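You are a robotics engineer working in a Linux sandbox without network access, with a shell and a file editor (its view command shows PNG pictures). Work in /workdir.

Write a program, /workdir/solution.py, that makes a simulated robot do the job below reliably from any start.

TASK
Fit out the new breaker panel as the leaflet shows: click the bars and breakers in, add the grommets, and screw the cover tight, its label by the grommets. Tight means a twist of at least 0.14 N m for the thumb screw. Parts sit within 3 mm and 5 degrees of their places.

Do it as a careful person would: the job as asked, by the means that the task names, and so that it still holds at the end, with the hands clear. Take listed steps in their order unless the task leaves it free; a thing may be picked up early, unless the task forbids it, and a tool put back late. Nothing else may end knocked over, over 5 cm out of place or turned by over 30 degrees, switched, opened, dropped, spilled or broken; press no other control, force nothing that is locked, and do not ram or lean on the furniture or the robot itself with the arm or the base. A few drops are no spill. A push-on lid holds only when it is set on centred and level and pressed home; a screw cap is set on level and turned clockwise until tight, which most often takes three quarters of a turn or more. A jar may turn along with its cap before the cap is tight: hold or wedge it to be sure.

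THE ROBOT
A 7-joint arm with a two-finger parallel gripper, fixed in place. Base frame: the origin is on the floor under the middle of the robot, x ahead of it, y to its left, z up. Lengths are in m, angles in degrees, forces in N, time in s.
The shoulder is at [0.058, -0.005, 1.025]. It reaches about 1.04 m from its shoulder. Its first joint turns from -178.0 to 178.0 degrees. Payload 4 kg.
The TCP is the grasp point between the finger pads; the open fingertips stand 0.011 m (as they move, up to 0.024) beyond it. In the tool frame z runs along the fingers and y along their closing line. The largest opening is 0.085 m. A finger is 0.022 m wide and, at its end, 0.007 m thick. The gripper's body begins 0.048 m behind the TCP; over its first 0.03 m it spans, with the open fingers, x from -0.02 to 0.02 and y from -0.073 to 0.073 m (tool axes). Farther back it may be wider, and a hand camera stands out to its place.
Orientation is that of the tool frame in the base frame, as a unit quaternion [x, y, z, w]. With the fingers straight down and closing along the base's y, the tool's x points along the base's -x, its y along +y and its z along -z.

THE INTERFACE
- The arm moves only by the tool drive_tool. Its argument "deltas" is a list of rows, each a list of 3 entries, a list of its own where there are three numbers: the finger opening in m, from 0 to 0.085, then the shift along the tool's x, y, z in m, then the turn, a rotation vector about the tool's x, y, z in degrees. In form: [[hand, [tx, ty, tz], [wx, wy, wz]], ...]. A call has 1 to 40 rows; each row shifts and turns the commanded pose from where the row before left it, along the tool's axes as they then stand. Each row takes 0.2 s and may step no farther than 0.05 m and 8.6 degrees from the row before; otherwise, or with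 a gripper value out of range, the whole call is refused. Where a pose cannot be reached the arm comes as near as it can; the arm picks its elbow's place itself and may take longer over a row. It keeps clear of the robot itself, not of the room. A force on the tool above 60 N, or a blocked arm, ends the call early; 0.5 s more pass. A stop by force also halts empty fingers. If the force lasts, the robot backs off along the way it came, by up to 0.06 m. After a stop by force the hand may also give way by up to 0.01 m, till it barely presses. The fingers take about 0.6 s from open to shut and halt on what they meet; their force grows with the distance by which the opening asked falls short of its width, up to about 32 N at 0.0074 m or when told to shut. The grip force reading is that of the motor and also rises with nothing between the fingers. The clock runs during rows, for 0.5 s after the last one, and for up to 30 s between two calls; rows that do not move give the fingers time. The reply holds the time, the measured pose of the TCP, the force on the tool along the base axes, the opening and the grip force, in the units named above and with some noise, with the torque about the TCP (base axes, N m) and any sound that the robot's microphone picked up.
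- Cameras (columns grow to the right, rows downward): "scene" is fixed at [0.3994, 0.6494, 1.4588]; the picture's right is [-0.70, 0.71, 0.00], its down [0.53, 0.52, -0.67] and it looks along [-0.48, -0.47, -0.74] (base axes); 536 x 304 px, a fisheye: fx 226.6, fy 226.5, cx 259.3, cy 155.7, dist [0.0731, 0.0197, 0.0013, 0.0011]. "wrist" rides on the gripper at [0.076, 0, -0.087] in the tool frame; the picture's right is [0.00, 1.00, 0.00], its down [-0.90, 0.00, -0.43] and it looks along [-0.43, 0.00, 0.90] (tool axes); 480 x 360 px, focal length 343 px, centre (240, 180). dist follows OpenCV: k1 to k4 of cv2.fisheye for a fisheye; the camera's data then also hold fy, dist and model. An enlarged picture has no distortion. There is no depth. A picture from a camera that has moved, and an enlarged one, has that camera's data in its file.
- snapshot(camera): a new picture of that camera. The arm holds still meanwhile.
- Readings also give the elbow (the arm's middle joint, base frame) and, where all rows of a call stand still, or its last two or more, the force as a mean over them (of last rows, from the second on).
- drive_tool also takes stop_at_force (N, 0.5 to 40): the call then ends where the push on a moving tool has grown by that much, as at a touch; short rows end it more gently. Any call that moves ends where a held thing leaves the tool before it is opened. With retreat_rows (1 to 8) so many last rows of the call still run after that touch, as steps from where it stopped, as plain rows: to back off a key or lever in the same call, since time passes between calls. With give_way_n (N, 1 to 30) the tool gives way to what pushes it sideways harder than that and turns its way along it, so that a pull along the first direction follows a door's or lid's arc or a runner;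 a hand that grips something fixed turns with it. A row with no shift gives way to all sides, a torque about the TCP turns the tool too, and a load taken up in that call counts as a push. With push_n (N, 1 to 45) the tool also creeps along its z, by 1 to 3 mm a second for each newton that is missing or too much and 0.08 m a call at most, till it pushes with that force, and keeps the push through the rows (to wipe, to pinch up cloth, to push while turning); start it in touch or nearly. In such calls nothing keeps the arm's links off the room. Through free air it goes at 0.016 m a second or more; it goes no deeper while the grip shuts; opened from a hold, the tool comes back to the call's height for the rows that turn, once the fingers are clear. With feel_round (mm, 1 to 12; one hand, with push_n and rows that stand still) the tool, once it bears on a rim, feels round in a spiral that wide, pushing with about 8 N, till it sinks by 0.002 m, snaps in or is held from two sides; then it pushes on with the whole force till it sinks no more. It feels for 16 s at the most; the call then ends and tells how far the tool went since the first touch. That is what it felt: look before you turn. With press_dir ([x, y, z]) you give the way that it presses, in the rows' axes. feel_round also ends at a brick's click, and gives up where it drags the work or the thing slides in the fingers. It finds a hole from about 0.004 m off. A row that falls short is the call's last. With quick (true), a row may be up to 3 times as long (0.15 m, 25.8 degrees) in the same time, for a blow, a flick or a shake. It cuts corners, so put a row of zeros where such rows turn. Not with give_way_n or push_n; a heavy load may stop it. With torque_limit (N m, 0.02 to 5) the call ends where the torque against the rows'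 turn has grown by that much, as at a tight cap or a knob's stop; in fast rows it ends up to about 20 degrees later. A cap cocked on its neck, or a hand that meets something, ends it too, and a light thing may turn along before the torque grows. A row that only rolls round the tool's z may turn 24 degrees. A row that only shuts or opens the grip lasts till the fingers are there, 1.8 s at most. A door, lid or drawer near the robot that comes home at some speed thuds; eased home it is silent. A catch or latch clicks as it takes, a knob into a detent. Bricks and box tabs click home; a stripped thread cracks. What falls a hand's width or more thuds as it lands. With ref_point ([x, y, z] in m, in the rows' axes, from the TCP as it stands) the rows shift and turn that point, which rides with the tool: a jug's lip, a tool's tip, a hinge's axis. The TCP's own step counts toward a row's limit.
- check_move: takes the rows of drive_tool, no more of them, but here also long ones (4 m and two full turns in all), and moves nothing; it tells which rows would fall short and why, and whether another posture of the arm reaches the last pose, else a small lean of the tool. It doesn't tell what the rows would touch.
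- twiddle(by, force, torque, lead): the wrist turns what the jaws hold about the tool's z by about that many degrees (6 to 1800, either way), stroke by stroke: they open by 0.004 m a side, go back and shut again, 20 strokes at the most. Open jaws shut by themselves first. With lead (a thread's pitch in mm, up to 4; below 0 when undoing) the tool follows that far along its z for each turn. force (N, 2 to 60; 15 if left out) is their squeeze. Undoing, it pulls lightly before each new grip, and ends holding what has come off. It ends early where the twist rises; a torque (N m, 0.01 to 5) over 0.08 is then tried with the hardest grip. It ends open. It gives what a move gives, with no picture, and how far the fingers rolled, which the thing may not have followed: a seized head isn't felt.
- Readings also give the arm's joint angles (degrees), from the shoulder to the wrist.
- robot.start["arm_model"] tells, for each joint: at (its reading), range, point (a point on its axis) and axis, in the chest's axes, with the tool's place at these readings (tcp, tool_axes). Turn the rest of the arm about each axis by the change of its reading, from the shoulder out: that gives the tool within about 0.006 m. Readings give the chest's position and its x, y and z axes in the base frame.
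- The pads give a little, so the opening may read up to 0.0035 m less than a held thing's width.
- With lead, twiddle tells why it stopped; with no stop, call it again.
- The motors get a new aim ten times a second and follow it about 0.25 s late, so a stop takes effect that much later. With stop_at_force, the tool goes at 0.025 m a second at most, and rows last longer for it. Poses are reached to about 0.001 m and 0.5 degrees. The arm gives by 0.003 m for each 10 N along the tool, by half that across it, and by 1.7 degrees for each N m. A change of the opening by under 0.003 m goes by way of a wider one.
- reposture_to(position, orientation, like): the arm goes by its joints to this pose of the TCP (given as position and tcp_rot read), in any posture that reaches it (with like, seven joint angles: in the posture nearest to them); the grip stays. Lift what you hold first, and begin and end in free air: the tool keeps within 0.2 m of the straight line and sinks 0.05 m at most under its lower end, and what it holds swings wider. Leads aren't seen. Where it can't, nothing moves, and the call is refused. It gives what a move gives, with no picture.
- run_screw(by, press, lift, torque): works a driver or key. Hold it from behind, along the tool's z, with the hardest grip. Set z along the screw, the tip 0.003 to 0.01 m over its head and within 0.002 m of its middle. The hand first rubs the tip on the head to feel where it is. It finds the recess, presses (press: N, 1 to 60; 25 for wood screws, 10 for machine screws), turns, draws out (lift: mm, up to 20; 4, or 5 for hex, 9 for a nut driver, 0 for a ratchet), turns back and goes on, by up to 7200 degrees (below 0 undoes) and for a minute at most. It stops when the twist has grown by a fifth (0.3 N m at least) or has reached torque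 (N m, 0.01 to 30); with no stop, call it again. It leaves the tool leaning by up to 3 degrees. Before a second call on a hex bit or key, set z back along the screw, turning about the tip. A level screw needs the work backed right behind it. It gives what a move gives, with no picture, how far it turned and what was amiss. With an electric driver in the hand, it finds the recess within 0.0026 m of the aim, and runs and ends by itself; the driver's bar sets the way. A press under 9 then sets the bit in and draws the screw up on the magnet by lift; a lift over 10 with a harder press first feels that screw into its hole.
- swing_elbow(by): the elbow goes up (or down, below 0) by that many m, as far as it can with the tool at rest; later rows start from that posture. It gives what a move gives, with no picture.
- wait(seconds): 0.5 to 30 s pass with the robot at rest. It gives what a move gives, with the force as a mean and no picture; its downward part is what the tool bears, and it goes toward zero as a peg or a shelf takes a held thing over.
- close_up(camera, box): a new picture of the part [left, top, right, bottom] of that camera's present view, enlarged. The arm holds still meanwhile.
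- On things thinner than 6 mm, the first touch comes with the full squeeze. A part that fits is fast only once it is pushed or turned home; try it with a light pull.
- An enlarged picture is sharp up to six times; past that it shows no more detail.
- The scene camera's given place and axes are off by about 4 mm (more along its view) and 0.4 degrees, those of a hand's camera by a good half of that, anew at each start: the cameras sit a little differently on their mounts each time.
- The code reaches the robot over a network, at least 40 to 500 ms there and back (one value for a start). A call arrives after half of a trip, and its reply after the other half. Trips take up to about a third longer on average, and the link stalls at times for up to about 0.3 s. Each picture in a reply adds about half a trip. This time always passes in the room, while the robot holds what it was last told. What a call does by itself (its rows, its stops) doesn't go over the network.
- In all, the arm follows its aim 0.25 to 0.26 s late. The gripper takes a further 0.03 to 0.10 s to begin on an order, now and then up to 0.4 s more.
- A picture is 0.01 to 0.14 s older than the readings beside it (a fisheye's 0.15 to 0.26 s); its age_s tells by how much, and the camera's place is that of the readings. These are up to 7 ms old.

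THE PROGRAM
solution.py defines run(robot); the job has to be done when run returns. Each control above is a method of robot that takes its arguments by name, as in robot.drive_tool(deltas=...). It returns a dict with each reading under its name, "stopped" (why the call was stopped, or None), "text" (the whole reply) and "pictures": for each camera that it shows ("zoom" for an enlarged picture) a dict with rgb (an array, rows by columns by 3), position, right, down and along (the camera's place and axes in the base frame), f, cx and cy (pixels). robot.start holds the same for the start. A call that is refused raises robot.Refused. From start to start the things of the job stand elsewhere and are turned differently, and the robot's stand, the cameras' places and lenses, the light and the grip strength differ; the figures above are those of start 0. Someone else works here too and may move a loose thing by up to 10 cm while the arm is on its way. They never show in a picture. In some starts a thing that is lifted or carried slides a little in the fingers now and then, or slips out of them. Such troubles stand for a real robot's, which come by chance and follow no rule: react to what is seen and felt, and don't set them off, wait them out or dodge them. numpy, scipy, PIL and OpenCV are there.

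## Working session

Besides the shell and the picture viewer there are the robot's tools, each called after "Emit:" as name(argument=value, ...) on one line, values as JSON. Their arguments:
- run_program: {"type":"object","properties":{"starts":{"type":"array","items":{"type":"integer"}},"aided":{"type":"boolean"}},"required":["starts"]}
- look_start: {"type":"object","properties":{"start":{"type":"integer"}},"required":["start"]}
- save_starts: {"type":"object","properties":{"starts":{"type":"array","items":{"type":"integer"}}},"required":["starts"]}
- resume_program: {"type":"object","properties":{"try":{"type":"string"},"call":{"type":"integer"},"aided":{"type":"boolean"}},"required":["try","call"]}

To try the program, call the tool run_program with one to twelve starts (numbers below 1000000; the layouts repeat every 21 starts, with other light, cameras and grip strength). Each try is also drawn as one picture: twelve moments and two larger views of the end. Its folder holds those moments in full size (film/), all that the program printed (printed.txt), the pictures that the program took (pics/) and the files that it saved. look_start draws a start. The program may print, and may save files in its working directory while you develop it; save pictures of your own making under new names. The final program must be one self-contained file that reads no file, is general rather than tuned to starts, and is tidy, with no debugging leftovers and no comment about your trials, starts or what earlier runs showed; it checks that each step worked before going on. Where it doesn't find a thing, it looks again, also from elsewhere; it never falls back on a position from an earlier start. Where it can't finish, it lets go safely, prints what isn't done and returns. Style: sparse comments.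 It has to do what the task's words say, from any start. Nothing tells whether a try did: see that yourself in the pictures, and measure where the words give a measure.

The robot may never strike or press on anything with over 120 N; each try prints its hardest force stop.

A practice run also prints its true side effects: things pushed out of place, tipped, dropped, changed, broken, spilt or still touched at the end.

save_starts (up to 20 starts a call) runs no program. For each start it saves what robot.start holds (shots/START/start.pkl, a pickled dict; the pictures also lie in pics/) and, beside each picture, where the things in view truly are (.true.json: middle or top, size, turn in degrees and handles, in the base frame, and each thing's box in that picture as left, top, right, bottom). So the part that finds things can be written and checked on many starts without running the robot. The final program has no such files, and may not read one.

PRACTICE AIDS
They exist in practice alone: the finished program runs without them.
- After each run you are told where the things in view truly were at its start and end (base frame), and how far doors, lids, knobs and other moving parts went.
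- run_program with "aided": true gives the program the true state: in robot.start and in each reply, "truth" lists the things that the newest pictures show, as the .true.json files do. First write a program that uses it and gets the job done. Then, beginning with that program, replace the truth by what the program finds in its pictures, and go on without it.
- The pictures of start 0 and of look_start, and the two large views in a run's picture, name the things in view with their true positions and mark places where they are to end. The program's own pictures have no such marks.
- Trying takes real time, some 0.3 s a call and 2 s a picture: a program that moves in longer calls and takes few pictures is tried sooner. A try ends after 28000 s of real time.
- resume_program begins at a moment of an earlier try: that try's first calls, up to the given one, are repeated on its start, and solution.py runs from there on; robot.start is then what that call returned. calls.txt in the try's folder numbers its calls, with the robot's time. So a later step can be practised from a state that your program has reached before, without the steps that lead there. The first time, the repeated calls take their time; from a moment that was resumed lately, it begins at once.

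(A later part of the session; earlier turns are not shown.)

```bash
cd /workdir; cat src/c_*.py
```

```text
# ---------------------------------------------------------------- pictures

# Colour, share, then mean and spread of log red/green, log blue/green and log brightness, all relative to the table.
TONES = np.array([
    (WOOD, 0, 0.2, -0.03, 0.06, -0.60, 0.03, 0.05, 0.30), (WOOD, 0, 0.8, 0.00, 0.00, 0.00, 0.02, 0.03, 0.14),
    (PALE, 0, 0.8, -0.03, 0.03, 0.43, 0.03, 0.04, 0.13), (PALE, 0, 0.2, -0.10, 0.12, 0.42, 0.02, 0.07, 0.10),
    (PALE, 1, 1.0, 0.02, 0.01, -0.67, 0.03, 0.05, 0.18), (GREY, 0, 1.0, -0.13, 0.22, 0.05, 0.02, 0.03, 0.25),
    (GREY, 1, 0.2, -0.22, 0.27, -0.78, 0.06, 0.05, 0.22), (GREY, 1, 0.8, -0.14, 0.23, -0.38, 0.03, 0.04, 0.23),
    (BLACK, 0, 0.2, -0.13, 0.25, -1.33, 0.03, 0.04, 0.27), (BLACK, 0, 0.8, -0.11, 0.21, -0.54, 0.02, 0.03, 0.25),
    (BLACK, 1, 1.0, -0.06, 0.15, -0.95, 0.04, 0.06, 0.22), (RED, 0, 1.0, 0.53, 0.17, -0.15, 0.27, 0.03, 0.30),
    (RED, 1, 1.0, 0.78, 0.12, -0.84, 0.08, 0.05, 0.16), (BLUE, 0, 1.0, -0.27, 0.58, -0.14, 0.07, 0.10, 0.22),
    (BLUE, 1, 1.0, -0.31, 0.64, -0.85, 0.07, 0.06, 0.22), (YELLOW, 0, 1.0, 0.05, -0.67, 0.07, 0.04, 0.19, 0.15),
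    (YELLOW, 1, 1.0, 0.11, -0.83, -0.53, 0.03, 0.16, 0.20), (GREEN, 0, 1.0, -0.48, -0.09, -0.21, 0.08, 0.06, 0.13),
    (GREEN, 1, 1.0, -0.37, 0.06, -0.95, 0.09, 0.08, 0.41), (WHITE, 0, 1.0, -0.11, 0.19, 0.48, 0.02, 0.03, 0.15),
    (WHITE, 1, 1.0, -0.10, 0.15, 0.18, 0.02, 0.04, 0.35), (BRASS, 0, 0.6, 0.00, -0.20, 0.17, 0.04, 0.06, 0.21),
    (BRASS, 0, 0.4, -0.09, 0.00, 0.43, 0.03, 0.13, 0.15), (BRASS, 1, 0.7, 0.13, -0.34, -0.63, 0.03, 0.08, 0.15),
    (BRASS, 1, 0.3, 0.05, -0.15, -0.34, 0.04, 0.09, 0.29), (STEEL, 0, 0.2, -0.18, 0.27, 0.00, 0.04, 0.05, 0.15),
    (STEEL, 0, 0.8, -0.12, 0.21, 0.37, 0.02, 0.03, 0.27), (STEEL, 1, 0.8, -0.02, 0.04, -0.34, 0.02, 0.04, 0.23),
    (STEEL, 1, 0.2, -0.09, 0.16, 0.04, 0.03, 0.04, 0.33), (OTHER, 0, 0.5, -0.10, 0.10, -0.40, 0.25, 0.30, 0.60),
], np.float32)
TABLE_TONE = np.array([0.12, -0.21, 5.08], np.float32)


def camera_pose(picture):
    u, _, v = np.linalg.svd(np.array([picture['right'], picture['down'], picture['along']], float).T)
    return Pose(picture['position'], u @ v)


def tones_of(rgb):
    r, g, b = np.moveaxis(np.log(rgb.astype(np.float32) + 20), -1, 0)
    return np.stack([r - g, b - g, (r + g + b) / 3], -1)


def table_tone(tones, guess):
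    """The commonest wood-like tone of a picture, or the guess where it shows too little wood."""
    tones = tones[::3, ::3].reshape(-1, 3)
    tone = guess
    for spread in ((0.05, 0.07, 0.3), (0.035, 0.05, 0.2), (0.025, 0.035, 0.15), (0.02, 0.03, 0.12)):
        weights = np.exp(-0.5 * (((tones - tone) / spread) ** 2).sum(1))
        if weights.mean() < 0.008:
            return guess
        tone = (weights @ tones / weights.sum()).astype(np.float32)
    return tone


class View:
    """A wrist picture, prepared for matching. Colours and depths are kept at half size."""

    def __init__(self, picture, arm):
        self.arm, self.tool, self.rgb = arm, arm.reading, cv2.convertScaleAbs(picture['rgb'], alpha=arm.gain)
        self.lens = self.tool.inverse() * camera_pose(picture)
        self.f, self.centre = picture['f'], np.array([picture['cx'], picture['cy']]) - 0.5
        self.size = np.array(self.rgb.shape[1::-1])
        self.fingers = hand_shape(arm.width)[:8].at(arm.pose)
        smooth = cv2.GaussianBlur(self.rgb.astype(np.float32), (0, 0), 0.7)
        dx, dy = cv2.Sobel(smooth, -1, 1, 0, scale=1 / 8), cv2.Sobel(smooth, -1, 0, 1, scale=1 / 8)
        xx, xy, yy = (dx * dx).mean(2), (dx * dy).mean(2), (dy * dy).mean(2)
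        field = np.dstack([xx - yy, 2 * xy]) / (xx + yy + (2.5 + 0.025 * smooth.mean(2)) ** 2)[..., None]
        self.field = cv2.resize(field, None, fx=0.5, fy=0.5, interpolation=cv2.INTER_AREA)
        self.busy = np.linalg.norm(self.field, axis=2).ravel()
        tones = tones_of(cv2.resize(self.rgb, None, fx=0.5, fy=0.5, interpolation=cv2.INTER_AREA))
        self.tone = table_tone(tones, arm.tone)
        odds = np.zeros((OTHER + 1, 2) + tones.shape[:2], np.float32)
        tones = np.moveaxis(tones - self.tone, -1, 0).copy()
        for colour, side, share, *row in TONES:
            z = sum(((tones[i] - row[i]) / row[i + 3]) ** 2 for i in range(3))
            z = np.square(1 / (1 + z / 9))
            odds[int(colour), int(side)] += share / np.prod(row[3:]) * z * z * z
        self.odds = (odds / odds.sum((0, 1))).astype(np.float16)
        self.depth = self.expected = self.world = None

    @property
    def pose(self):
        return Pose(self.tool.p, self.arm.bias @ self.tool.R) * self.lens * self.arm.mount

    def project(self, points):
        q = self.pose.inverse().of(points)
        return q[..., :2] / np.maximum(q[..., 2:], 1e-3) * self.f + self.centre, q[..., 2]

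    def rays(self, pixels):
        return np.concatenate([(pixels - self.centre) / self.f, np.ones(pixels.shape[:-1] + (1,))], -1) @ self.pose.R.T

    def shows(self, points, margin=0):
        pixels, depth = self.project(points)
        return (depth > 0.03) & np.all((pixels >= margin) & (pixels <= self.size - 1 - margin), -1)

    def expect(self, world, panel=None):
        """Renders what is known, so that only the rest counts as evidence."""
        self.world, eye = world, self.pose.p
        shape = self.odds.shape[2:]
        rays = self.rays(np.dstack(np.meshgrid(np.arange(shape[1]), np.arange(shape[0]))) * 2 + 0.5)
        self.depth, colours = np.full(shape, 9, np.float32), np.full(shape, OTHER)
        solids = Solids.join([world, self.fingers])
        pixels, depth = self.project(solids.corners())
        low = np.where(depth.min(1, keepdims=True) > 0.01, pixels.min(1) // 2, 0)
        high = np.where(depth.min(1, keepdims=True) > 0.01, pixels.max(1) // 2 + 2, self.size)
        low, high = [np.clip(a, 0, shape[::-1]).astype(int) for a in (low, high)]
        for i in np.nonzero((high > low).all(1) & (depth.max(1) > 0))[0]:
            part = np.s_[low[i, 1]:high[i, 1], low[i, 0]:high[i, 0]]
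            far = solids.hit(i, eye, rays[part]) * (i < len(world) or 1e-3)
            nearer = far < self.depth[part]
            self.depth[part][nearer], colours[part][nearer] = far[nearer], solids.colour[i]
        points = rays * self.depth[..., None]
        normals = np.cross(np.gradient(points, axis=0), np.gradient(points, axis=1))
        self.labels = colours * 2 + (np.abs(unit(normals)[..., 2]) < 0.6)
        self.expected = np.where(colours == OTHER, 0.3, 0).astype(np.float32)
        for label in np.unique(self.labels):
            near = cv2.dilate((self.labels == label).astype(np.uint8), np.ones((3, 3)))
            self.expected = np.maximum(self.expected, near * self.odds[label // 2, label % 2])
        if panel is not None:
            self.expected *= self.ribbed(panel, points + eye)
        self.depth[[0, -1]], self.depth[:, [0, -1]] = 0, 0
        return self

    def ribbed(self, panel, points):
        """1, or less where the black bus should show its ribs and something hides them."""
        on_bus = (np.abs(panel.inverse().of(points) / MM - (0, 0, BUS)) < (112, 37, 1)).all(-1)
        if not on_bus.any():
            return 1
        (a, b), depth = self.project(points[on_bus].mean(0) + np.outer((0, MM), panel.R[:, 1]))
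        (du, dv), size = unit(b - a), int(PITCH * MM * self.f / 2 / max(depth[0], 0.05)) + 1
        ribs = cv2.blur(np.maximum(self.field @ [dv * dv - du * du, -2 * du * dv], 0), (size, size))
        return np.where(on_bus, np.clip(ribs / 0.1 - 0.4, 0.1, 1), 1)

    def gain(self, colour):
        """By how much each pixel looks more like a top or a side of this colour than like what is expected there."""
        odds = self.odds[colour].astype(np.float32)
        if colour == BLACK:
            odds[1] = odds.max(0)
        return np.clip(np.log((odds + 0.005) / (self.expected + 0.012)) / 2.5, -1, 1)

    def outline(self, shape, pose):
        """The shape's edge rows that the picture can show, moved onto the rounding of the edges."""
        rows, eye = shape.edges, pose.inverse().of(self.pose.p)
        a, b = [np.sum((eye - rows[:, :3]) * rows[:, i:i + 3], 1) for i in (6, 9)]
        seen = np.where(rows[:, 12] > 0, a * b < 0, np.maximum(a, b) > 0.01) & self.shows(pose.of(rows[:, :3]), 4)
        others = Solids.join([shape.looks.at(pose), self.fingers] + [self.world] * (self.world is not None))
        seen[seen] = ~others.blocks(self.pose.p, pose.of(rows[seen, :3]), 0.001)
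        rows, a, b = rows[seen], a[seen, None], b[seen, None]
        n, m = rows[:, 6:9], rows[:, 9:12]
        out = unit(np.where(a * b < 0, n * np.abs(b) + m * np.abs(a), n + m))
        rows[:, :3] += shape.bevel * (out - n - m) * (np.sum(n * m, 1, keepdims=True) < 0.5)
        return rows

    def match(self, rows, pose, reach):
        """For each edge row, the plane through the eye that holds the picture's edge, and its strength.
        Over a long reach the rows first vote on one shift for all."""
        points = pose.of(rows[:, :3])
        pixels, depth = self.project(points)
        along = unit(self.project(points + rows[:, 3:6] @ pose.R.T * 1e-4)[0] - pixels)
        across = along[:, ::-1] * [1, -1]
        scale = self.f / np.median(depth)
        spread, leap = max(min(reach, 0.0015) * scale, 0.9), int(reach * scale * 1.3) * (reach > 0.002)
        steps = np.arange(-int(2 * spread + 1.5 * leap) - 3, int(2 * spread + 1.5 * leap) + 4)
        grid = pixels[:, None, None] + steps[:, None, None] * across[:, None, None] \
            + np.array([-1.5, 0, 1.5])[:, None] * along[:, None, None]
        grid = grid.reshape(len(rows), -1, 2).astype(np.float32)
        profile = cv2.remap(self.rgb, grid, None, cv2.INTER_LINEAR, borderMode=cv2.BORDER_REPLICATE)
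        profile = profile.reshape(len(rows), -1, 3, 3).mean(2)
        slope = np.sqrt(((profile[:, 2:] - profile[:, :-2]) ** 2).mean(-1))
        left, mid, right = slope[:, :-2], slope[:, 1:-1], slope[:, 2:]
        offsets = steps[2:-2] + 0.5 * (left - right) / np.minimum(left - 2 * mid + right, -1e-6)
        strength = mid / (mid + 10 + 0.1 * profile[:, 2:-2].mean(-1)) * ((mid >= left) & (mid > right))
        index, shift = np.arange(len(rows)), 0
        if leap:
            votes = cv2.GaussianBlur(strength, (0, 1), 0.5 + 0.0004 * scale)
            shifts = np.array(list(itertools.product(np.linspace(-leap, leap, 2 * min(leap, 12) + 1), repeat=2)))
            sums = votes[index, (shifts @ across.T).round().astype(int) - steps[2]].sum(1)
            shift = across @ shifts[np.argmax(sums * (1 - 0.05 * (shifts ** 2).sum(1) / leap ** 2))][:, None]
        best = index, np.argmax(strength * np.exp(-0.5 * ((offsets - shift) / spread) ** 2), 1)
        found = pixels + np.clip(offsets[best], steps[0], steps[-1])[:, None] * across
        return points, unit(np.cross(self.rays(found), self.rays(found + along))), strength[best], depth / self.f


FLAT, FREE = (0.01, 0.01, 1e-5, 1e-5, 1e-5, 0.2), (0.01, 0.01, 0.01, 0.2, 0.2, 0.2)


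def align(shape, pose, views, slack, reaches=(3, 2, 1.5, 1, 0.7, 0.5), axes=EYE, calibrate=False):
    """Fits the pose to the pictures' edges, held back by slack (m, rad); also tells how well each edge point fits."""
    outlines = [(view, view.outline(shape, pose)) for view in views]
    outlines = [(view, rows) for view, rows in outlines if len(rows) > 3]
    if not outlines:
        return pose, np.zeros(1)
    arm = views[0].arm
    prior = np.diag(np.r_[slack, (0.003,) * 3 + (0.005,) * 6 if calibrate else ()] ** -2.0)
    for part in np.s_[:3, :3], np.s_[3:6, 3:6]:
        prior[part] = axes @ prior[part] @ axes.T
    total = np.zeros(len(prior))
    if calibrate:
        total[6:] = np.r_[arm.mount.p, np.radians(turn_vector([arm.mount.R, arm.bias])).ravel()]
    for reach in np.array(reaches) * MM:
        H, g, fits = prior, prior @ total, []
        middle = pose.of(shape.middle)
        for view, rows in outlines:
            points, normals, strength, grain = view.match(rows, pose, reach)
            eye = view.pose
            miss = np.sum(normals * (points - eye.p), 1)
            J = np.c_[normals, np.cross(points - middle, normals)]
            if calibrate:
                J = np.c_[J, -normals @ eye.R, -np.cross(points - eye.p, normals) @ eye.R,
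                          -np.cross(points - view.tool.p, normals)]
            weights = strength ** 2 / (1 + (miss / np.maximum(0.7 * reach, 0.6 * grain)) ** 2) ** 2 / (grain + 0.0005) ** 2
            H, g = H + J.T * weights @ J, g + J.T @ (weights * miss)
            fits.append(np.minimum(2.2 * strength, 1) * np.exp(-0.5 * (miss / (0.7 * grain + 0.0004)) ** 2))
        step = -np.linalg.solve(H, g)
        total += step
        R = turn(np.degrees(step[3:6]))
        pose = Pose(middle + step[:3] + R @ (pose.p - middle), R @ pose.R)
        if calibrate:
            arm.mount = arm.mount * Pose(step[6:9], turn(np.degrees(step[9:12])))
            arm.bias = turn(np.degrees(step[12:])) @ arm.bias
    return pose, np.concatenate(fits)


class Evidence:
    """Scores many poses of one shape against some pictures; its rivals differ from it in colour alone."""

    def __init__(self, shape, views, random, rivals=()):
        self.shape, self.views, self.random, self.clutter = shape, views, random, 1.0 * (shape.radius > 0.04)
        self.gains = [np.array([view.gain(c) for c in shape.colours]) for view in views]
        self.rivals = [Evidence(other, views, random) for other in rivals]

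    def pixels(self, view, seen, points):
        q = points.astype(np.float32) @ transposed(seen.R).astype(np.float32) + seen.p[:, None].astype(np.float32)
        scale = np.float32(view.f / 2) / np.maximum(q[..., 2], np.float32(0.01))
        height, width = view.depth.shape
        u = np.clip(q[..., 0] * scale + np.float32(view.centre[0] / 2 + 0.25), 0, width - 1).astype(np.int32)
        v = np.clip(q[..., 1] * scale + np.float32(view.centre[1] / 2 + 0.25), 0, height - 1).astype(np.int32)
        index = v * width + u
        return index, q[..., 2] < view.depth.ravel()[index] + np.float32(0.003), q

    def terms(self, poses, count):
        """Colour evidence, area seen, edge evidence, edge length seen and the plain area that shows edges."""
        shape = self.shape
        skin, edges = shape.skin[:count], shape.edges[:count]
        layer = 2 * np.searchsorted(shape.colours, skin[:, 7]) + (poses.R[:, 2] @ skin[:, 3:6].T < 0.6)
        share = skin[:, 6] * shape.skin[:, 6].sum() / skin[:, 6].sum()
        result = np.zeros((5, len(poses)))
        for view, gains in zip(self.views, self.gains):
            seen = view.pose.inverse() * poses
            n = np.nonzero(view.shows(poses.of([shape.middle])[:, 0], -shape.radius * view.f / 0.25))[0]
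            seen = seen[n]
            eye = seen.inverse().p
            far = np.linalg.norm(eye, axis=1)[:, None]

            def facing(rows, i):
                return (eye @ rows[:, i:i + 3].T - np.sum(rows[:, :3] * rows[:, i:i + 3], 1)) / far

            index, free, _ = self.pixels(view, seen, skin[:, :3])
            area = np.maximum(facing(skin, 3), 0) * free
            result[0, n] += (gains.ravel()[index + layer[n] * view.depth.size] * area) @ share
            result[1, n] += area @ share
            result[4, n] += (view.busy[index] * area) @ (share * (skin[:, 7] == BLACK))
            index, free, q = self.pixels(view, seen, edges[:, :3])
            a, b = facing(edges, 6), facing(edges, 9)
            free = free * np.where(a * b < 0, 1, (a > 0) * (edges[:, 12] == 0) * 0.7)
            t = edges[:, 3:6].astype(np.float32) @ transposed(seen.R).astype(np.float32)
            du, dv = t[..., 0] * q[..., 2] - q[..., 0] * t[..., 2], t[..., 1] * q[..., 2] - q[..., 1] * t[..., 2]
            field = view.field.reshape(-1, 2)[index]
            agree = (field[..., 0] * (dv * dv - du * du) - 2 * field[..., 1] * du * dv) / (du * du + dv * dv + 1e-12)
            length = shape.step * len(shape.edges) / len(edges)
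            result[2, n] += (agree * free).sum(1) * length
            result[3, n] += free.sum(1) * length
        return result

    def score(self, poses, count):
        colour, _, edge, length, busy = np.concatenate(
            [self.terms(poses[first:first + 4000], count) for first in range(0, len(poses), 4000)], 1)
        return colour + (edge - 0.15 * length) * 1.5 * self.shape.step - self.clutter * busy

    def guesses(self, count, turns, floor, within, key):
        """Poses that put a random point of the shape that has the key colour on a random pixel of that colour."""
        shape, random, poses = self.shape, self.random, []
        anchors = shape.skin[shape.skin[:, 7] == key]
        maps = []
        for view, gains in zip(self.views, self.gains):
            gain = cv2.blur(gains[shape.colours.index(key)].max(0), (2, 2)) * (view.depth > 0.01)
            v, u = np.nonzero(gain > 0.3)
            rays = view.rays(np.c_[u, v] * 2 + 0.5)
            keep = within(view.pose.p + rays * ((floor.level + 0.03 - view.pose.p[2]) / rays[:, 2])[:, None])
            maps.append((rays[keep], gain[v, u][keep] ** 2 / view.f ** 2))
        whole = sum(weights.sum() for _, weights in maps)
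        for view, (rays, weights) in zip(self.views, maps):
            n = int(count * weights.sum() / (whole + 1e-12))
            if n:
                rays, R = rays[random.choice(len(rays), n, p=weights / weights.sum())], turns(n)
                rows = anchors[random.integers(len(anchors), size=(n, 5))]
                facing = -np.einsum('nki,nji,nj->nk', rows[..., 3:6], R, rays) + random.random((n, 5))
                arm = np.einsum('nij,nj->ni', R, rows[np.arange(n), facing.argmax(1), :3])
                height = floor.level - (R[:, 2] @ shape.corners.T).min(1) + floor.spread * random.random(n)
                for _ in range(2):
                    reach = (height + arm[:, 2] - view.pose.p[2]) / rays[:, 2]
                    guess = Pose(view.pose.p + rays * reach[:, None] - arm, R)
                    height = floor.drop(shape, guess).p[:, 2]
                poses.append(floor.drop(shape, guess))
        return Pose.join(poses) if poses else None

    def climb(self, poses, floor, tumble, sizes):
        """Improves each pose by random steps of these sizes."""
        shape, random, n, tries = self.shape, self.random, len(poses), 36
        for size in sizes:
            trial = poses[np.repeat(np.arange(n), tries)]
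            spin = random.normal(size=(n * tries, 3)) * [tumble, tumble, 1] * size * min(1.5 / shape.radius ** 0.7, 14)
            spin[1::tries] = 180 * (trial.R[1::tries, :, 2] if tumble else UP)
            shift = random.normal(size=(n * tries, 3)) * size * (0.002 + 0.16 * shape.corners.std(0))
            spin[::tries], shift[::tries], shift[1::tries] = 0, 0, 0
            spin[2::3] *= 0.2
            R = turn(spin) @ trial.R
            middle = trial.of([shape.middle])[:, 0] + np.einsum('nij,nj->ni', trial.R, shift)
            trial = floor.drop(shape, Pose(middle - R @ shape.middle, R))
            scores = self.score(trial, 110 if size > 0.25 else 260).reshape(n, tries)
            poses = trial[np.arange(n) * tries + scores.argmax(1)]
        return poses, scores.max(1)

    def unlike(self, poses, scores, count, crowd):
        """The best poses that differ from each other, with no more than a crowd of them at one place."""
        middles, chosen = poses.of([self.shape.middle])[:, 0], []
        for i in np.argsort(-scores)[:400 + 8 * count]:
            close = np.linalg.norm(middles[chosen] - middles[i], axis=1) < 0.5 * self.shape.radius + 0.005
            alike = self.shape.apart(poses.R[chosen], poses.R[i]) < 25
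            if not (close & alike).any() and close.sum() < crowd and len(chosen) < count:
                chosen.append(i)
        return poses[chosen]

    def search(self, turns, floor, within, count=3000, keep=8, tumble=False, key=None):
        """The likeliest poses, the best first."""
        poses = self.guesses(count, turns, floor, within, key or self.shape.key)
        sizes = (1, 0.8, 0.6, 0.45, 0.3, 0.2, 0.13, 0.08)
        if poses is None:
            return []
        scores = self.score(poses, 70)
        if tumble:
            poses, scores = self.climb(self.unlike(poses, scores, 10 * keep, 5 * keep), floor, tumble, (1, 1, 0.8, 0.6, 0.5))
        poses, scores = self.climb(self.unlike(poses, scores, keep, 2 + 4 * tumble), floor, tumble, sizes * (1 + tumble))
        return [poses[i] for i in np.argsort(-scores) if scores[i] > 0]


class Floor:
    """Where a thing comes to rest: on a level, or on the known solids over it."""

    def __init__(self, level, solids=None, centre=None):
        self.level, self.spread, self.heights = level, 0, None
        if solids is not None:
            self.corner = centre[:2] - 0.4
            grid = np.dstack(np.meshgrid(*[np.arange(400) * 0.002 + c for c in self.corner], indexing='ij'))
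            self.heights = np.full(grid.shape[:2], level)
            for i, corners in enumerate(solids.corners()):
                low, high = [np.clip((a[:2] - self.corner) / 0.002, 0, 400).astype(int)
                             for a in (corners.min(0), corners.max(0) + 0.002)]
                part, eye = np.s_[low[0]:high[0], low[1]:high[1]], np.r_[corners.mean(0)[:2], level + 50]
                rays = (np.dstack([grid[part], np.full(grid[part].shape[:2], level)]) - eye) / 50
                self.heights[part] = np.maximum(self.heights[part], eye[2] - solids.hit(i, eye, rays))
            self.heights, self.spread = cv2.erode(self.heights, np.ones((2, 2))), 0.06

    def drop(self, shape, poses):
        """The poses, moved up or down till they touch; on a heap they may sink in a little."""
        height = self.level - (poses.R[:, 2] @ shape.corners.T).min(1)
        if self.heights is not None:
            points = poses.of(shape.skin[:120, :3])
            cells = np.clip((points[..., :2] - self.corner) / 0.002 + 1, 0, 399).astype(int)
            top = (self.heights[cells[..., 0], cells[..., 1]] - points[..., 2]).max(1) + poses.p[:, 2]
            height = np.maximum(height, np.clip(poses.p[:, 2], top - 0.012, top + 0.002))
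        return Pose(np.c_[poses.p[:, :2], height], poses.R)
```

```bash
cd /workdir; cat src/d_*.py
```

```text
# ---------------------------------------------------------------- arm

DOWN = np.diag([-1.0, 1.0, -1.0])
STILL = [0.0, 0.0, 0.0]


class Arm:
    """Turns poses into rows and keeps track of the commanded pose."""

    def __init__(self, robot):
        self.robot, start = robot, robot.start
        self.mount, self.bias, self.tone = Pose(), EYE, TABLE_TONE
        self.read(start)
        self.aim, self.opening = self.pose, 0.085
        points = np.array(start['arm_model']['point']) + start['chest position']
        self.shoulder = np.r_[points[0, :2], points[1, 2]]
        self.upper, self.fore = np.linalg.norm(points[3] - points[1]), np.linalg.norm(points[5] - points[3])
        self.wrist = np.linalg.norm(points[5] - start['position']) - 0.002
        self.lens = self.pose.inverse() * camera_pose(start['pictures']['wrist'])
        self.gain = max(1.0, 120 / max(np.percentile(start['pictures']['wrist']['rgb'].mean(2), 75), 10))

    @property
    def pose(self):
        return Pose(self.reading.p, self.bias @ self.reading.R)

    def read(self, reply):
        self.reading = Pose(reply['position'], Rotation.from_quat(reply['tcp_rot']).as_matrix())
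        self.width, self.joints = reply['gripper_width'], np.array(reply['joint angles'])
        self.force = np.array(reply.get('mean force', reply['wrist_force']))
        self.stopped, self.heard = reply['stopped'] or '', str(reply.get('heard', ''))

    def posture(self, poses):
        """Joint angles with the elbow up, and the shoulder's distance from the wrist."""
        x, z = poses.R[..., 0], poses.R[..., 2]
        w = poses.p - z * self.wrist - self.shoulder
        span, a, b = np.linalg.norm(w, axis=-1), self.upper, self.fore
        bend = np.degrees(np.arccos(np.clip((span ** 2 - a * a - b * b) / (2 * a * b), -1, 1)))
        lift = between(w, UP) - np.degrees(np.arccos(np.clip((a * a + span ** 2 - b * b) / (2 * a * span), -1, 1)))
        pan = np.degrees(np.arctan2(w[..., 1], w[..., 0]))
        frame = about(2, pan) @ about(1, lift + bend)
        v = np.einsum('...i,...ij->...j', z, frame)
        twist, pitch = np.degrees(np.arctan2(v[..., 1], v[..., 0])), between(v, UP)
        v = np.einsum('...i,...ij->...j', -x, frame @ about(2, twist) @ about(1, pitch))
        roll = -np.degrees(np.arctan2(v[..., 1], v[..., 0]))
        return np.stack([pan, lift, 0 * pan, bend, -twist, pitch, roll], -1), span

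    def strain(self, poses):
        """0 for an easy pose, over 1 for one out of reach."""
        q, span = self.posture(poses)
        full = self.upper + self.fore
        terms = [(span - full + 0.036) / 0.03, (q[..., 3] - 122) / 16, (q[..., 5] - 100) / 13, (28 - q[..., 5]) / 18,
                 (np.abs(q[..., 4]) - 85) / 35, (np.abs(q[..., 6]) - 135) / 27, (2 - q[..., 1]) / 25]
        return np.maximum(np.max(terms, 0), 0)

    def drawn_in(self, poses, span):
        """The poses, moved level toward the shoulder where the wrist would be farther from it than the span."""
        w = poses.p - poses.R[..., 2] * self.wrist - self.shoulder
        span = np.maximum(span, self.upper + self.fore - 0.008)
        excess = np.maximum(np.hypot(w[:, 0], w[:, 1]) - np.sqrt(np.maximum(span ** 2 - w[:, 2] ** 2, 0)), 0)
        return poses.moved(-unit(w * [1, 1, 0]) * excess[:, None])

    def line(self, start, end, count):
        """Poses from start to end, rolling the way that the last joint allows."""
        lean = swing(start.R[:, 2], end.R[:, 2])
        rest = (turn(lean) @ start.R).T @ end.R
        roll = np.degrees(np.arctan2(rest[1, 0], rest[0, 0]))
        t = np.linspace(0, 1, 13)

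        def at(t, roll):
            return Pose(start.p + np.outer(t, end.p - start.p), turn(np.outer(t, lean)) @ start.R @ about(2, t * roll))

        last = np.unwrap(self.posture(at(t, roll))[0][:, 6], period=360)
        if abs(last[-1]) > 180 and abs(roll) > 20:
            roll -= 360 * np.sign(roll)
        return self.drawn_in(at(np.linspace(0, 1, count + 1), roll), self.posture(Pose.stack([start, end]))[1].max())

    def route(self, stops, start=None, step=0.045, angle=8.2):
        """The poses that the rows lead through, the start first."""
        poses = [Pose.stack([start or self.aim])]
        for end in stops:
            begin = poses[-1][-1]
            rough = self.line(begin, end, 12)
            turned = angle_of(transposed(rough.R[:-1]) @ rough.R[1:]).max() * 12
            count = int(max(12 * np.linalg.norm(np.diff(rough.p, axis=0), axis=1).max() / step, turned / angle)) + 1
            poses.append(self.line(begin, end, count)[1:])
        return Pose.join(poses)

    def follow(self, route, settle=0, **options):
        """Drives along a route that begins at the commanded pose; True if nothing stopped it."""
        steps, heard = route[:-1].inverse() * route[1:], ''
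        rows = [[self.opening, shift.tolist(), twist.tolist()] for shift, twist in zip(steps.p, turn_vector(steps.R))]
        rows += [[self.opening, STILL, STILL]] * settle
        for first in range(0, len(rows), 40):
            self.read(self.robot.drive_tool(deltas=rows[first:first + 40], **options))
            heard = self.heard = heard + self.heard
            if self.stopped:
                self.aim = self.pose
                return False
        self.aim = route[-1]
        if np.linalg.norm(self.force) < 7 and not options:
            off = self.pose.p - self.aim.p
            if np.linalg.norm(off) > 0.006 or angle_of(self.pose.R @ self.aim.R.T) > 3:
                self.aim, self.stopped = self.pose, 'fell short'
                return False
            self.aim = Pose(self.aim.p + 0.25 * off, turn(0.25 * turn_vector(self.pose.R @ self.aim.R.T)) @ self.aim.R)
        return True

    def move(self, *stops, step=0.045, angle=8.2, settle=0, **options):
        return self.follow(self.route(stops, step=step, angle=angle), settle, **options)

    def home_in(self, target, within=0.0004, tries=5):
        """Corrects the tool's pose by its readings, in free air."""
        for _ in range(tries):
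            off, twist = target.p - self.pose.p, turn_vector(target.R @ self.pose.R.T)
            if np.linalg.norm(off * [1, 1, 0.5]) < within and np.linalg.norm(twist) < 900 * within:
                break
            self.aim = self.pose
            if not self.move(Pose(self.pose.p + 0.7 * off, turn(0.7 * twist) @ self.pose.R), step=0.01, settle=1):
                return False
        self.aim = self.pose
        return True

    def hold_still(self, rows=2):
        self.read(self.robot.drive_tool(deltas=[[self.opening, STILL, STILL]] * rows))

    def feel_down(self, force, width):
        """Presses straight down and feels round for a way in."""
        self.read(self.robot.drive_tool(deltas=[[self.opening, STILL, STILL]] * 3, push_n=force, feel_round=width,
                                        press_dir=(self.pose.R.T @ -UP).tolist()))
        self.aim = self.pose

    def grip(self, opening):
        self.opening = float(np.clip(opening, 0, 0.085))
        self.hold_still(1)

    def reposture(self, pose):
        like = self.posture(pose)[0]
        try:
            self.read(self.robot.reposture_to(position=pose.p.tolist(), like=like.tolist(),
                                              orientation=Rotation.from_matrix(pose.R).as_quat().tolist()))
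        except self.robot.Refused:
            return False
        self.aim = self.pose if self.stopped else pose
        return not self.stopped

    def picture(self, target=None, size=None):
        """A wrist picture, or an enlarged one of size metres about the target."""
        if target is not None:
            q = (self.pose * self.lens * self.mount).inverse().of(target)
            info = self.robot.start['pictures']['wrist']
            full = np.array(info['rgb'].shape[1::-1], float)
            half = full / 2 * np.clip(size / q[2] * info['f'] / full[1], 0.2, 1)
            centre = np.clip(q[:2] / q[2] * info['f'] + [info['cx'], info['cy']], half, full - half)
            if half[0] < 0.42 * full[0]:
                box = np.r_[centre - half, centre + half].round().astype(int).tolist()
                return View(self.robot.close_up(camera='wrist', box=box)['pictures']['zoom'], self)
        return View(self.robot.snapshot(camera='wrist')['pictures']['wrist'], self)

    def viewpoint(self, target, distance, heading, lean=0, roll=0):
        """The tool's pose for a camera that looks at the target, leaning from plumb toward heading."""
        tool = about(2, heading + 180) @ DOWN
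        level = turn(swing((tool @ self.lens.R)[:, 2], -UP)) @ tool
        R = turn(about(2, heading)[:, 1] * -lean) @ about(2, roll) @ level
        return Pose(target - (R @ self.lens.R)[:, 2] * distance - R @ self.lens.p, R)
```

```bash
cd /workdir; cat src/e_*.py
```

```text
# ---------------------------------------------------------------- looking round

TABLE_HEIGHT = 0.74
STOCK = ((LEAFLET, 1), (COVER, 1), (STRIP, 1), (DOUBLE, 1), (RED_20, 3), (BLUE_15, 3), (YELLOW_GF, 2), (MAIN, 1),
         (GROUND_BAR, 1), (NEUTRAL_BAR, 1), (GROMMET, 3), (SCREW, 4), (REST, 2))
FIXTURES = (LEAFLET, STRIP, REST)
UNSEEN_PARTS = Solids.of([(-650, 650, -275, 400, 0, 90)])
UNSEEN_LEAFLET = Solids.of([(-330, 380, 105, 400, 0, 130), (-330, 380, 170, 400, 0, 270)])
RISES = np.r_[0:120:7, 135, 160, 190, 240, 300] * MM
TOUR = ((-380, 100, 420), (-380, -120, 420), (-100, -170, 360), (150, -170, 360), (430, -100, 450), (430, 50, 450))
WIDE_TOUR = tuple((x, y, 340) for y, xs in ((-170, range(-520, 521, 208)), (20, range(520, -521, -208)), (230, (-520, -320, 480)))
                  for x in xs)


class Failure(Exception):
    """The job cannot go on."""


class Mishap(Exception):
    """A step went wrong, and another try may mend it."""


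class Thing:
    """pose is None while it is lost; last is where to look first."""

    def __init__(self, shape):
        self.shape, self.pose, self.last, self.views = shape, None, None, []
        self.placed = self.fast = False

    @property
    def middle(self):
        return self.pose.of(self.shape.middle)

    def lose(self):
        if self.pose is not None and not self.fast:
            self.last, self.pose, self.placed, self.views = self.middle, None, False, []


class Sighting:
    """A pose fitted to pictures, and how well they bear it out."""

    def __init__(self, evidence, pose, slack, reaches):
        shape = evidence.shape
        self.pose, fits = align(shape, pose, evidence.views, slack, reaches)
        poses = Pose.stack([self.pose])
        colour, area, edge, length, busy = evidence.terms(poses, None)[:, 0]
        self.fit, self.colour, self.edge = fits.mean(), colour / (area + 1e-9), edge / (length + 1e-9)
        self.lead = min([(colour - rival.terms(poses, None)[0, 0]) / (area + 1e-9) for rival in evidence.rivals], default=1)
        self.mistaken = self.lead < -0.02
        self.merit = np.sum(fits - 0.4) / len(shape.edges) + 0.5 * colour / shape.skin[:, 6].sum()
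        self.share = len(fits) / len(shape.edges)
        coloured = self.colour > (-0.3 if shape in FIXTURES and self.edge > 0.6 else 0.05)
        self.likely = self.fit > 0.45 and self.colour > 0 and self.share > 0.1 and not self.mistaken
        self.sound = self.fit > 0.58 and self.edge > 0.28 and self.share > 0.2 and coloured and not self.mistaken


class Scout:
    """Knows where things are, and moves the hand among them."""

    def __init__(self, robot):
        self.arm, self.random = Arm(robot), np.random.default_rng(1)
        self.panel, self.table, self.surveyed = None, TABLE_HEIGHT, False
        self.things = [Thing(shape) for shape, count in STOCK for _ in range(count)]

    def known(self, *without):
        return [thing for thing in self.things if thing.pose is not None and thing not in without]

    def solids(self, *without):
        if self.panel is None:
            return Solids.of([(-2000, 2000, -2000, 2000, 0, self.table / MM + 150)])
        fixed = [PANEL.solids, BENCH] + [UNSEEN_PARTS] * (not self.surveyed) + [UNSEEN_LEAFLET] * (self.things[0].pose is None)
        return Solids.join([Solids.join(fixed).at(self.panel)] + [t.shape.solids.at(t.pose) for t in self.known(*without)])

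    def scenery(self, *without):
        return Solids.join([PANEL.looks.at(self.panel), BENCH.at(self.panel)]
                           + [t.shape.looks.at(t.pose) for t in self.known(*without)])

    def on_panel(self, x, y, z=0):
        return self.panel.of(np.array([x, y, z]) * MM)

    def from_edge(self, points):
        """How far points are inside the bench's outline."""
        top = BENCH[:1].at(self.panel)
        return (top.half[0] - np.abs((points - top.centre[0]) @ top.R[0]))[..., :2].min(-1)

    def passable(self, route, body, world, margin):
        """Whether the route is in reach and keeps the margin; straight over its ends, their own room will do."""
        strain = self.arm.strain(route)
        if strain.max() > max(1, strain[0] + 0.05):
            return False
        gap = gaps(body, route, world, margin + MM).min(1)
        sweep = np.linalg.norm(np.diff(route.of(body.centre)[..., :2], axis=0), axis=-1).min(1)
        gone = np.r_[0, np.cumsum(sweep + 0.0004 * angle_of(transposed(route.R[:-1]) @ route.R[1:]))]
        wanted = np.minimum(margin, np.minimum(gap[0] + 0.4 * gone, gap[-1] + 0.4 * (gone[-1] - gone)))
        return bool(np.all(gap >= wanted - 3e-4))

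    def arch(self, stops, body, world, margin, spread):
        """A way along the stops, lifted no higher than it takes to clear the world."""
        arm = self.arm
        legs = [arm.route([b], a, 0.02, 8)[1:] for a, b in zip(stops, stops[1:])]
        base, corners = Pose.join([Pose.stack(stops[:1])] + legs), np.cumsum([len(leg) for leg in legs])
        spans, z = arm.posture(base)[1], base.p[:, 2].copy()
        waiting, needs = np.arange(len(base)), np.full(len(base), -np.inf)
        for rise in RISES:
            clear = gaps(body, arm.drawn_in(base[waiting].raised(rise), spans[waiting]), world, margin + MM).min(1) > margin
            needs[waiting[clear]] = z[waiting[clear]] + rise if rise else -np.inf
            waiting = waiting[~clear]
            if not len(waiting):
                break
        else:
            return None
        z, bends = np.maximum(z, maximum_filter1d(needs, spread)), [0]
        while bends[-1] < len(z) - 1:
            slopes = (z[bends[-1] + 1:] - z[bends[-1]]) / np.arange(1, len(z) - bends[-1])
            bends.append(bends[-1] + 1 + np.nonzero(slopes > slopes.max() - 1e-6)[0][-1])
        index = np.union1d(bends, corners)
        lifted = arm.drawn_in(base[index].moved(np.outer(np.interp(index, bends, z[bends]) - base.p[index, 2], UP)), spans[index])
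        return [lifted[i] for i in range(len(index)) if i or z[0] > base.p[0, 2]] + stops[-1:] * int(z[-1] > base.p[-1, 2])

    def way(self, end, body, world, margin=0.015, start=None, laden=False, over=()):
        """The stops of a short and clear way, best over one of the given spots; or None."""
        arm, start = self.arm, start or self.arm.aim
        half, plans = arm.line(start, end, 2)[1], [[start, end], [start, start.backed(0.05), end.backed(0.05), end]]
        for radius, turns in itertools.product((0.66, 0.56, 0.46), ([half.R], [plumb(half.R)], [plumb(start.R), plumb(end.R)])):
            hub = np.r_[arm.shoulder[:2] + unit((half.p - arm.shoulder)[:2]) * radius, half.p[2]]
            plans.append([start] + [Pose(hub, R) for R in turns] + [end])

        def length(stops):
            poses = Pose.stack(stops)
            overboard = max(0.05 - self.from_edge(poses.p[1:]).min(), 0) if laden else 0
            return np.linalg.norm(np.diff(poses.p, axis=0), axis=1).sum() + 0.01 * len(stops) + 10 * overboard

        if self.passable(arm.route([end], start, 0.01, 4), body, world, margin):
            return [end]
        plans = [[start, Pose(np.r_[spot[:2], half.p[2]], half.R), end] for spot in over] + sorted(plans, key=length)
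        for plan, spread in itertools.product(plans, (3, 11)):
            stops = self.arch(plan, body, world, margin + 0.004, spread)
            if stops and self.passable(arm.route(stops, start, 0.01, 4), body, world, margin):
                return stops
        return None

    def travel(self, end, settle=2):
        """Takes the empty hand to a pose."""
        arm = self.arm
        for _ in range(3):
            stops = self.way(end, hand_shape(max(arm.opening, arm.width)), self.solids())
            if stops is None:
                return False
            if arm.move(*stops, settle=settle):
                return True
            log('travel stopped', arm.stopped)
            if arm.stopped != 'fell short':
                arm.move(arm.aim.backed(0.02).raised(0.01))
        return False

    def viewpoints(self, target, distance, leans, others=()):
        """Clear poses that look at the target, the handiest and most unlike the other views first."""
        arm = self.arm
        poses = Pose.stack([arm.viewpoint(target, distance, heading, lean, roll) for lean in leans
                            for heading in range(0, 360, 30) for roll in range(0, 360 if lean else 1, 45)])
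        strain, world = arm.strain(poses), self.solids()
        room = gaps(hand_shape(arm.opening), poses, world, 0.04).min(1)
        keep = (strain < 0.7) & (room > 0.016)
        poses, cost = poses[keep], (strain + 20 * (0.04 - room))[keep]
        eyes = (poses * arm.lens).p
        cost += np.linalg.norm(poses.p - arm.aim.p, axis=1) + angle_of(poses.R @ arm.aim.R.T) / 150
        cost += np.abs(arm.posture(poses)[0][:, 6] - arm.joints[6]) / 400
        for view in others:
            cost += 1.5 * np.maximum(1 - between(eyes - target, view.pose.p - target) / 45, 0)
        cost += [3 * (world.distances(np.linspace(target + UP * 0.012, eye, 12)[2:]).min() < 0.002) for eye in eyes]
        return [poses[i] for i in np.argsort(cost)]

    def look_at(self, target, distance, leans=(15, 30), others=(), size=None):
        for extra in (0, 0.07, 0.15):
            for pose in self.viewpoints(target, distance + extra, leans + (40, 50) * (extra > 0), others)[:4]:
                if self.travel(pose):
                    return self.arm.picture(target if size else None, size)
        return self.arm.picture()

    def unfold(self):
        """Brings the arm into the elbow-up posture that the plans assume."""
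        arm = self.arm
        heading = np.degrees(np.arctan2(*(arm.pose.p - arm.shoulder)[1::-1]))
        pose = self.overview(np.clip(heading, -35, 15))
        if abs(arm.joints[2]) > 8 and abs(arm.joints[0] - heading) > 90 or not arm.move(pose):
            arm.reposture(pose)
        if abs(arm.joints[2]) > 8:
            arm.reposture(pose)

    def overview(self, heading):
        return self.arm.viewpoint(np.r_[about(2, heading)[:2, 0] * 0.66, self.table], 0.52, heading, 12)

    def fit_panel(self, views):
        for view in views:
            view.expect(Solids.of([(-3000, 3000, -3000, 3000, 0, self.table / MM, WOOD)]))
        found = Evidence(PANEL, views, self.random).search(
            lambda n: about(2, self.random.uniform(0, 360, n)), Floor(self.table), lambda p: p[:, 0] > 0.1, 5000)
        slack = (0.01, 0.01, 0.003, 0.005, 0.005, 0.1)
        fits = [align(PANEL, pose, views, slack, (8, 5, 3, 2, 1.5, 1)) for pose in found[:3]]
        if not fits:
            return None, 0
        best = max(fits, key=lambda fit: fit[1].mean())[0]
        fits += [align(PANEL, best * Pose([x * PITCH * MM, 0, 0]), views, slack, (4, 3, 2, 1)) for x in (-1, -0.5, 0.5, 1)]
        return max(((pose, fit.mean()) for pose, fit in fits), key=lambda fit: fit[1])

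    def find_panel(self):
        arm = self.arm
        self.unfold()
        here = np.degrees(np.arctan2(*arm.pose.p[1::-1]))
        for heading in sorted((-35, 15), key=lambda h: abs(h - here)) + [-10, -60, 40, -85, 65]:
            self.travel(self.overview(heading))
            view = arm.picture()
            pose, fit = self.fit_panel([view])
            log('panel fit', fit)
            if fit > 0.6 and view.shows(pose.of(PANEL.corners)).mean() > 0.7:
                self.panel, arm.tone = pose, view.tone
                views = self.calibrate(view)
                if views:
                    return views
                self.panel, self.table, arm.mount, arm.bias = None, TABLE_HEIGHT, Pose(), EYE
        raise Failure("the panel's box was not found")

    def calibrate(self, first):
        """Measures the box and the camera's seat on the hand together, from unlike views."""
        arm, views = self.arm, [first]
        for _ in range(5):
            poses = self.viewpoints(self.on_panel(0, 0, 40), 0.31, (10, 25, 38), views)
            unlike = [min(angle_of(pose.R @ view.tool.R.T) for view in views) for pose in poses]
            for i in sorted(range(len(poses)), key=lambda i: i / len(poses) - min(unlike[i], 80) / 60)[:6]:
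                if self.travel(poses[i], settle=3):
                    views.append(arm.picture())
                    break
        slack = (0.01, 0.01, 0.003, 0.002, 0.002, 0.1)
        for reaches in ((10, 7, 5, 4, 3, 3), (3, 2, 1.5, 1, 0.7, 0.5, 0.5)):
            pose, fit = align(PANEL, self.panel, views, slack, reaches, calibrate=True)
            self.panel = Pose(pose.p, about(2, pose.yaw))
        self.table, arm.tone = self.panel.p[2] - 0.0004, np.median([view.tone for view in views], 0)
        log('calibrated', fit.mean(), self.panel.p, self.panel.yaw, arm.mount.p * 1000, turn_vector(arm.mount.R), turn_vector(arm.bias))
        arm.aim = arm.pose
        return views if fit.mean() > 0.72 else None

    def evidence(self, shape, views, *without):
        world, loose = self.scenery(*without), {thing.shape for thing in self.things if not thing.fast}
        rivals = [other for kind in KINDS if shape in kind for other in kind if other is not shape and other in loose]
        return Evidence(shape, [view.expect(world, self.panel) for view in views], self.random, rivals)

    def slack(self, shape, pose):
        if shape in (COVER, LEAFLET) or abs(pose.of(shape.corners)[:, 2].min() - self.table) > 1e-4:
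            return FREE
        return (0.01, 0.01, 0.003) + FLAT[3:] if shape is SCREW and pose.R[2, 2] > 0.99 else FLAT

    def sight(self, evidence, pose, twins=()):
        """The best fit of the shape near the pose, or near a turn of it that looks much the same."""
        shape, slack = evidence.shape, self.slack(evidence.shape, pose)
        found = [Sighting(evidence, pose, slack, (12, 8, 5, 4) * (shape in (COVER, LEAFLET)) + (3, 2, 1.5, 1, 0.7))]
        for R in twins:
            twin = shape.turned(found[0].pose, R)
            if slack is not FREE:
                twin = shape.resting(*twin.of(shape.middle)[:2], self.table, twin.R)
            found.append(Sighting(evidence, twin, slack, (2, 1.5, 1, 0.7)))
        return max(found, key=lambda sighting: sighting.merit)

    def take_stock(self, views):
        """Looks in the pictures for all that is not found yet, standing as it is set out; gives the doubtful spots."""
        doubts = []
        for shape, _ in STOCK:
            wanted = [thing for thing in self.things if thing.shape is shape and thing.pose is None]
            if not wanted:
                continue
            evidence, spread = self.evidence(shape, views), 6 if shape in FIXTURES else 180
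            poses = evidence.search(lambda n: about(2, self.panel.yaw + self.random.uniform(-spread, spread, n)) @ shape.rests[0],
                                    Floor(self.table + 0.012 * (shape is COVER)), lambda p: self.from_edge(p) > -0.03,
                                    1500 * len(wanted) + 1000, 3 * len(wanted) + 2)
            found = [self.sight(evidence, pose, [R for R in shape.twins if R[2, 2] > 0.9]) for pose in poses]
            for seen in sorted(found, key=lambda seen: -seen.merit):
                log(' stock', shape.name, self.panel.inverse().of(seen.pose.p) / MM, seen.fit, seen.colour, seen.edge, seen.merit, seen.share, self.intrusion(shape, seen.pose) / MM, len(wanted) and seen.sound and seen.merit > 0.2 and self.intrusion(shape, seen.pose) < 0.004)
                if wanted and seen.merit > 0.1 and self.intrusion(shape, seen.pose) < 0.004:
                    if seen.sound and seen.merit > 0.2:
                        wanted.pop(0).pose = seen.pose
                    elif seen.fit > 0.45 and seen.colour > 0.1 and not seen.mistaken and shape not in FIXTURES:
                        doubts.append((shape, seen.pose.of(shape.middle)))
        return doubts

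    def intrusion(self, shape, pose, *without):
        """How deep the shape would stand in the box or in a known thing; screws stand in the strip and in the corners."""
        others = [PANEL.solids.at(self.panel)] + [thing.shape.solids.at(thing.pose) for thing in self.known(*without)]
        return -gaps(shape.solids[:1] if shape is SCREW else shape.solids, Pose.stack([pose]), Solids.join(others)).min()

    def lost(self):
        return [thing for thing in self.things if thing.pose is None and thing.shape not in FIXTURES]

    def clear_up(self, doubts):
        for shape, spot in doubts[:5]:
            if any(thing.shape is shape for thing in self.lost()):
                self.take_stock(self.look_twice(spot, 0.2 + shape.radius))

    def survey(self):
        views = self.find_panel()
        views += [self.look_at(self.on_panel(x, y), distance * MM) for x, y, distance in TOUR]
        views.append(self.look_at(self.on_panel(0, 200, 150), 0.42, (40, 50)))
        self.clear_up(self.take_stock(views))
        for first in range(0, len(WIDE_TOUR), 3):
            if self.lost():
                more = [self.look_at(self.on_panel(x, y), distance * MM, (10, 20))
                        for x, y, distance in WIDE_TOUR[first:first + 3]]
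                self.clear_up(self.take_stock(views[:6] + more))
        self.surveyed = True

    def any_turns(self, shape, flat):
        def turns(n):
            R = about(2, self.random.uniform(0, 360, n)) @ shape.rests[self.random.integers(len(shape.rests), size=n)]
            return R if flat else turn(self.random.normal(size=(n, 3)) * self.random.choice((8, 30, 60), (n, 1)) * [1, 1, 0]) @ R
        return turns

    def polish(self, evidence, seen):
        """Jolts a sighting or turns it over and fits it anew, to get out of a nearly right pose."""
        shape, random = evidence.shape, self.random
        for flip in ([EYE] + shape.twins + HALF_TURNS[2:]) * 5:
            jolted = shape.turned(seen.pose, flip @ turn(random.normal(size=3) * 8)).moved(random.normal(size=3) * 0.003)
            seen = max(seen, Sighting(evidence, jolted, FREE, (6, 4, 3, 2, 1.5, 1, 0.7)), key=lambda seen: seen.merit)
        return self.sight(evidence, shape.levelled(seen.pose, self.table) or seen.pose)

    def hunt(self, thing, views, centre, radius):
        """Sightings of a thing that may lie in any way, on the bench or on other things; the best first."""
        shape, evidence = thing.shape, self.evidence(thing.shape, views, thing)

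        def within(points):
            return np.linalg.norm((points - centre)[:, :2], axis=1) < radius

        def best_of(found):
            found = [seen for seen in found if not seen.mistaken and self.intrusion(shape, seen.pose, thing) < 0.012]
            return sorted(found, key=lambda seen: -seen.merit)

        def sightings(poses):
            return [self.sight(evidence, shape.levelled(pose, self.table) or pose, shape.twins) for pose in poses]

        heaps = Floor(self.table, self.solids(thing), centre)
        found = sightings(evidence.search(self.any_turns(shape, True), Floor(self.table), within, 5000, 8)[:3])
        for key in dict.fromkeys((shape.key, shape.solids.colour[0])):
            found += sightings(evidence.search(self.any_turns(shape, False), heaps, within, 30000, 10, True, key)[:5])
            found = best_of(found)
            found = best_of([self.polish(evidence, seen) for seen in found[:1]] + found)
            if found and found[0].sound and found[0].fit > 0.7:
                break
        log(*[f'\n    hunt {shape.name} {fmt(self.panel.inverse().of(seen.pose.of(shape.middle)) / MM)} {fmt(seen.pose.R[2])} {fmt(np.array([seen.fit, seen.colour, seen.edge, seen.merit, seen.share]) * 100)} {fmt(self.intrusion(shape, seen.pose, thing) / MM)}' for seen in found[:4]])
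        return found

    def look_twice(self, target, distance, others=()):
        first = self.look_at(target, distance, (15, 25), others)
        return [first, self.look_at(target, distance, (15, 25), [*others, first])]

    def review(self, views, centre, radius, *without):
        """Gives up the places of things near the centre that the pictures no longer bear out."""
        for thing in self.known(*without):
            if thing.shape not in FIXTURES and not thing.fast and np.linalg.norm(thing.middle - centre) < radius \
                    and any(view.shows(thing.middle, 25) for view in views):
                seen = Sighting(self.evidence(thing.shape, views, thing), thing.pose, FLAT, (3, 2, 1.5, 1))
                log(' review', thing.shape.name, len(views), seen.share, seen.fit, seen.colour, seen.edge, (seen.pose.p - thing.pose.p) / MM)
                if seen.share > 0.2 * len(views) and (seen.fit < 0.42 and seen.edge < 0.2 or seen.lead < -0.2):
                    thing.lose()

    def pin_down(self, thing, rough):
        """Looks at a rough sighting from ever more sides, till the pictures bear it out or belie it."""
        shape, views = thing.shape, []
        for _ in range(3):
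            thing.pose = rough.pose
            views += self.look_twice(thing.middle, 0.17 + shape.radius, views)
            found = self.hunt(thing, views, thing.middle, 0.05 + shape.radius)
            found.append(self.sight(self.evidence(shape, views, thing), rough.pose, shape.twins))
            rough = max(found, key=lambda seen: seen.merit)
            keep(self, 'found' if rough.sound else 'rough', views[-1], shape, rough.pose)
            if rough.sound and rough.merit > 0.05 * len(views):
                thing.pose, thing.views = rough.pose, views
                return True
            if not rough.likely:
                break
        thing.pose = None
        return False

    def seek(self, thing):
        """Finds a lost thing: first round where it was, then all over the bench."""
        self.arm.grip(0.085)
        spots, seen = [np.r_[thing.last[:2], self.table + 0.03]] * 3 if thing.last is not None else [], []
        for i, spot in enumerate(spots + [self.on_panel(x, y, 30) for x, y, _ in WIDE_TOUR]):
            views = self.look_twice(spot, 0.3 + thing.shape.radius, seen if i < len(spots) else ())
            seen = seen * (i < len(spots)) + views
            self.review(views, spot, 0.25)
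            for rough in [rough for rough in self.hunt(thing, seen, spot, 0.2) if rough.likely][:1]:
                if self.pin_down(thing, rough):
                    return
        raise Failure(f'a {thing.shape.name} is nowhere to be found')

    def measure(self, thing):
        """Measures a thing from two sides."""
        views = self.look_twice(thing.middle, 0.2 + thing.shape.radius)
        seen = self.sight(self.evidence(thing.shape, views, thing), thing.pose)
        log(' measure', thing.shape.name, seen.fit, seen.colour, seen.edge, (seen.pose.p - thing.pose.p) @ self.panel.R / MM, turn_vector(seen.pose.R @ thing.pose.R.T) @ self.panel.R)
        keep(self, 'measure', views[-1], thing.shape, seen.pose)
        if not seen.sound:
            thing.lose()
            raise Mishap(f'the {thing.shape.name} is not where it was')
        thing.pose, thing.views = seen.pose, views
```

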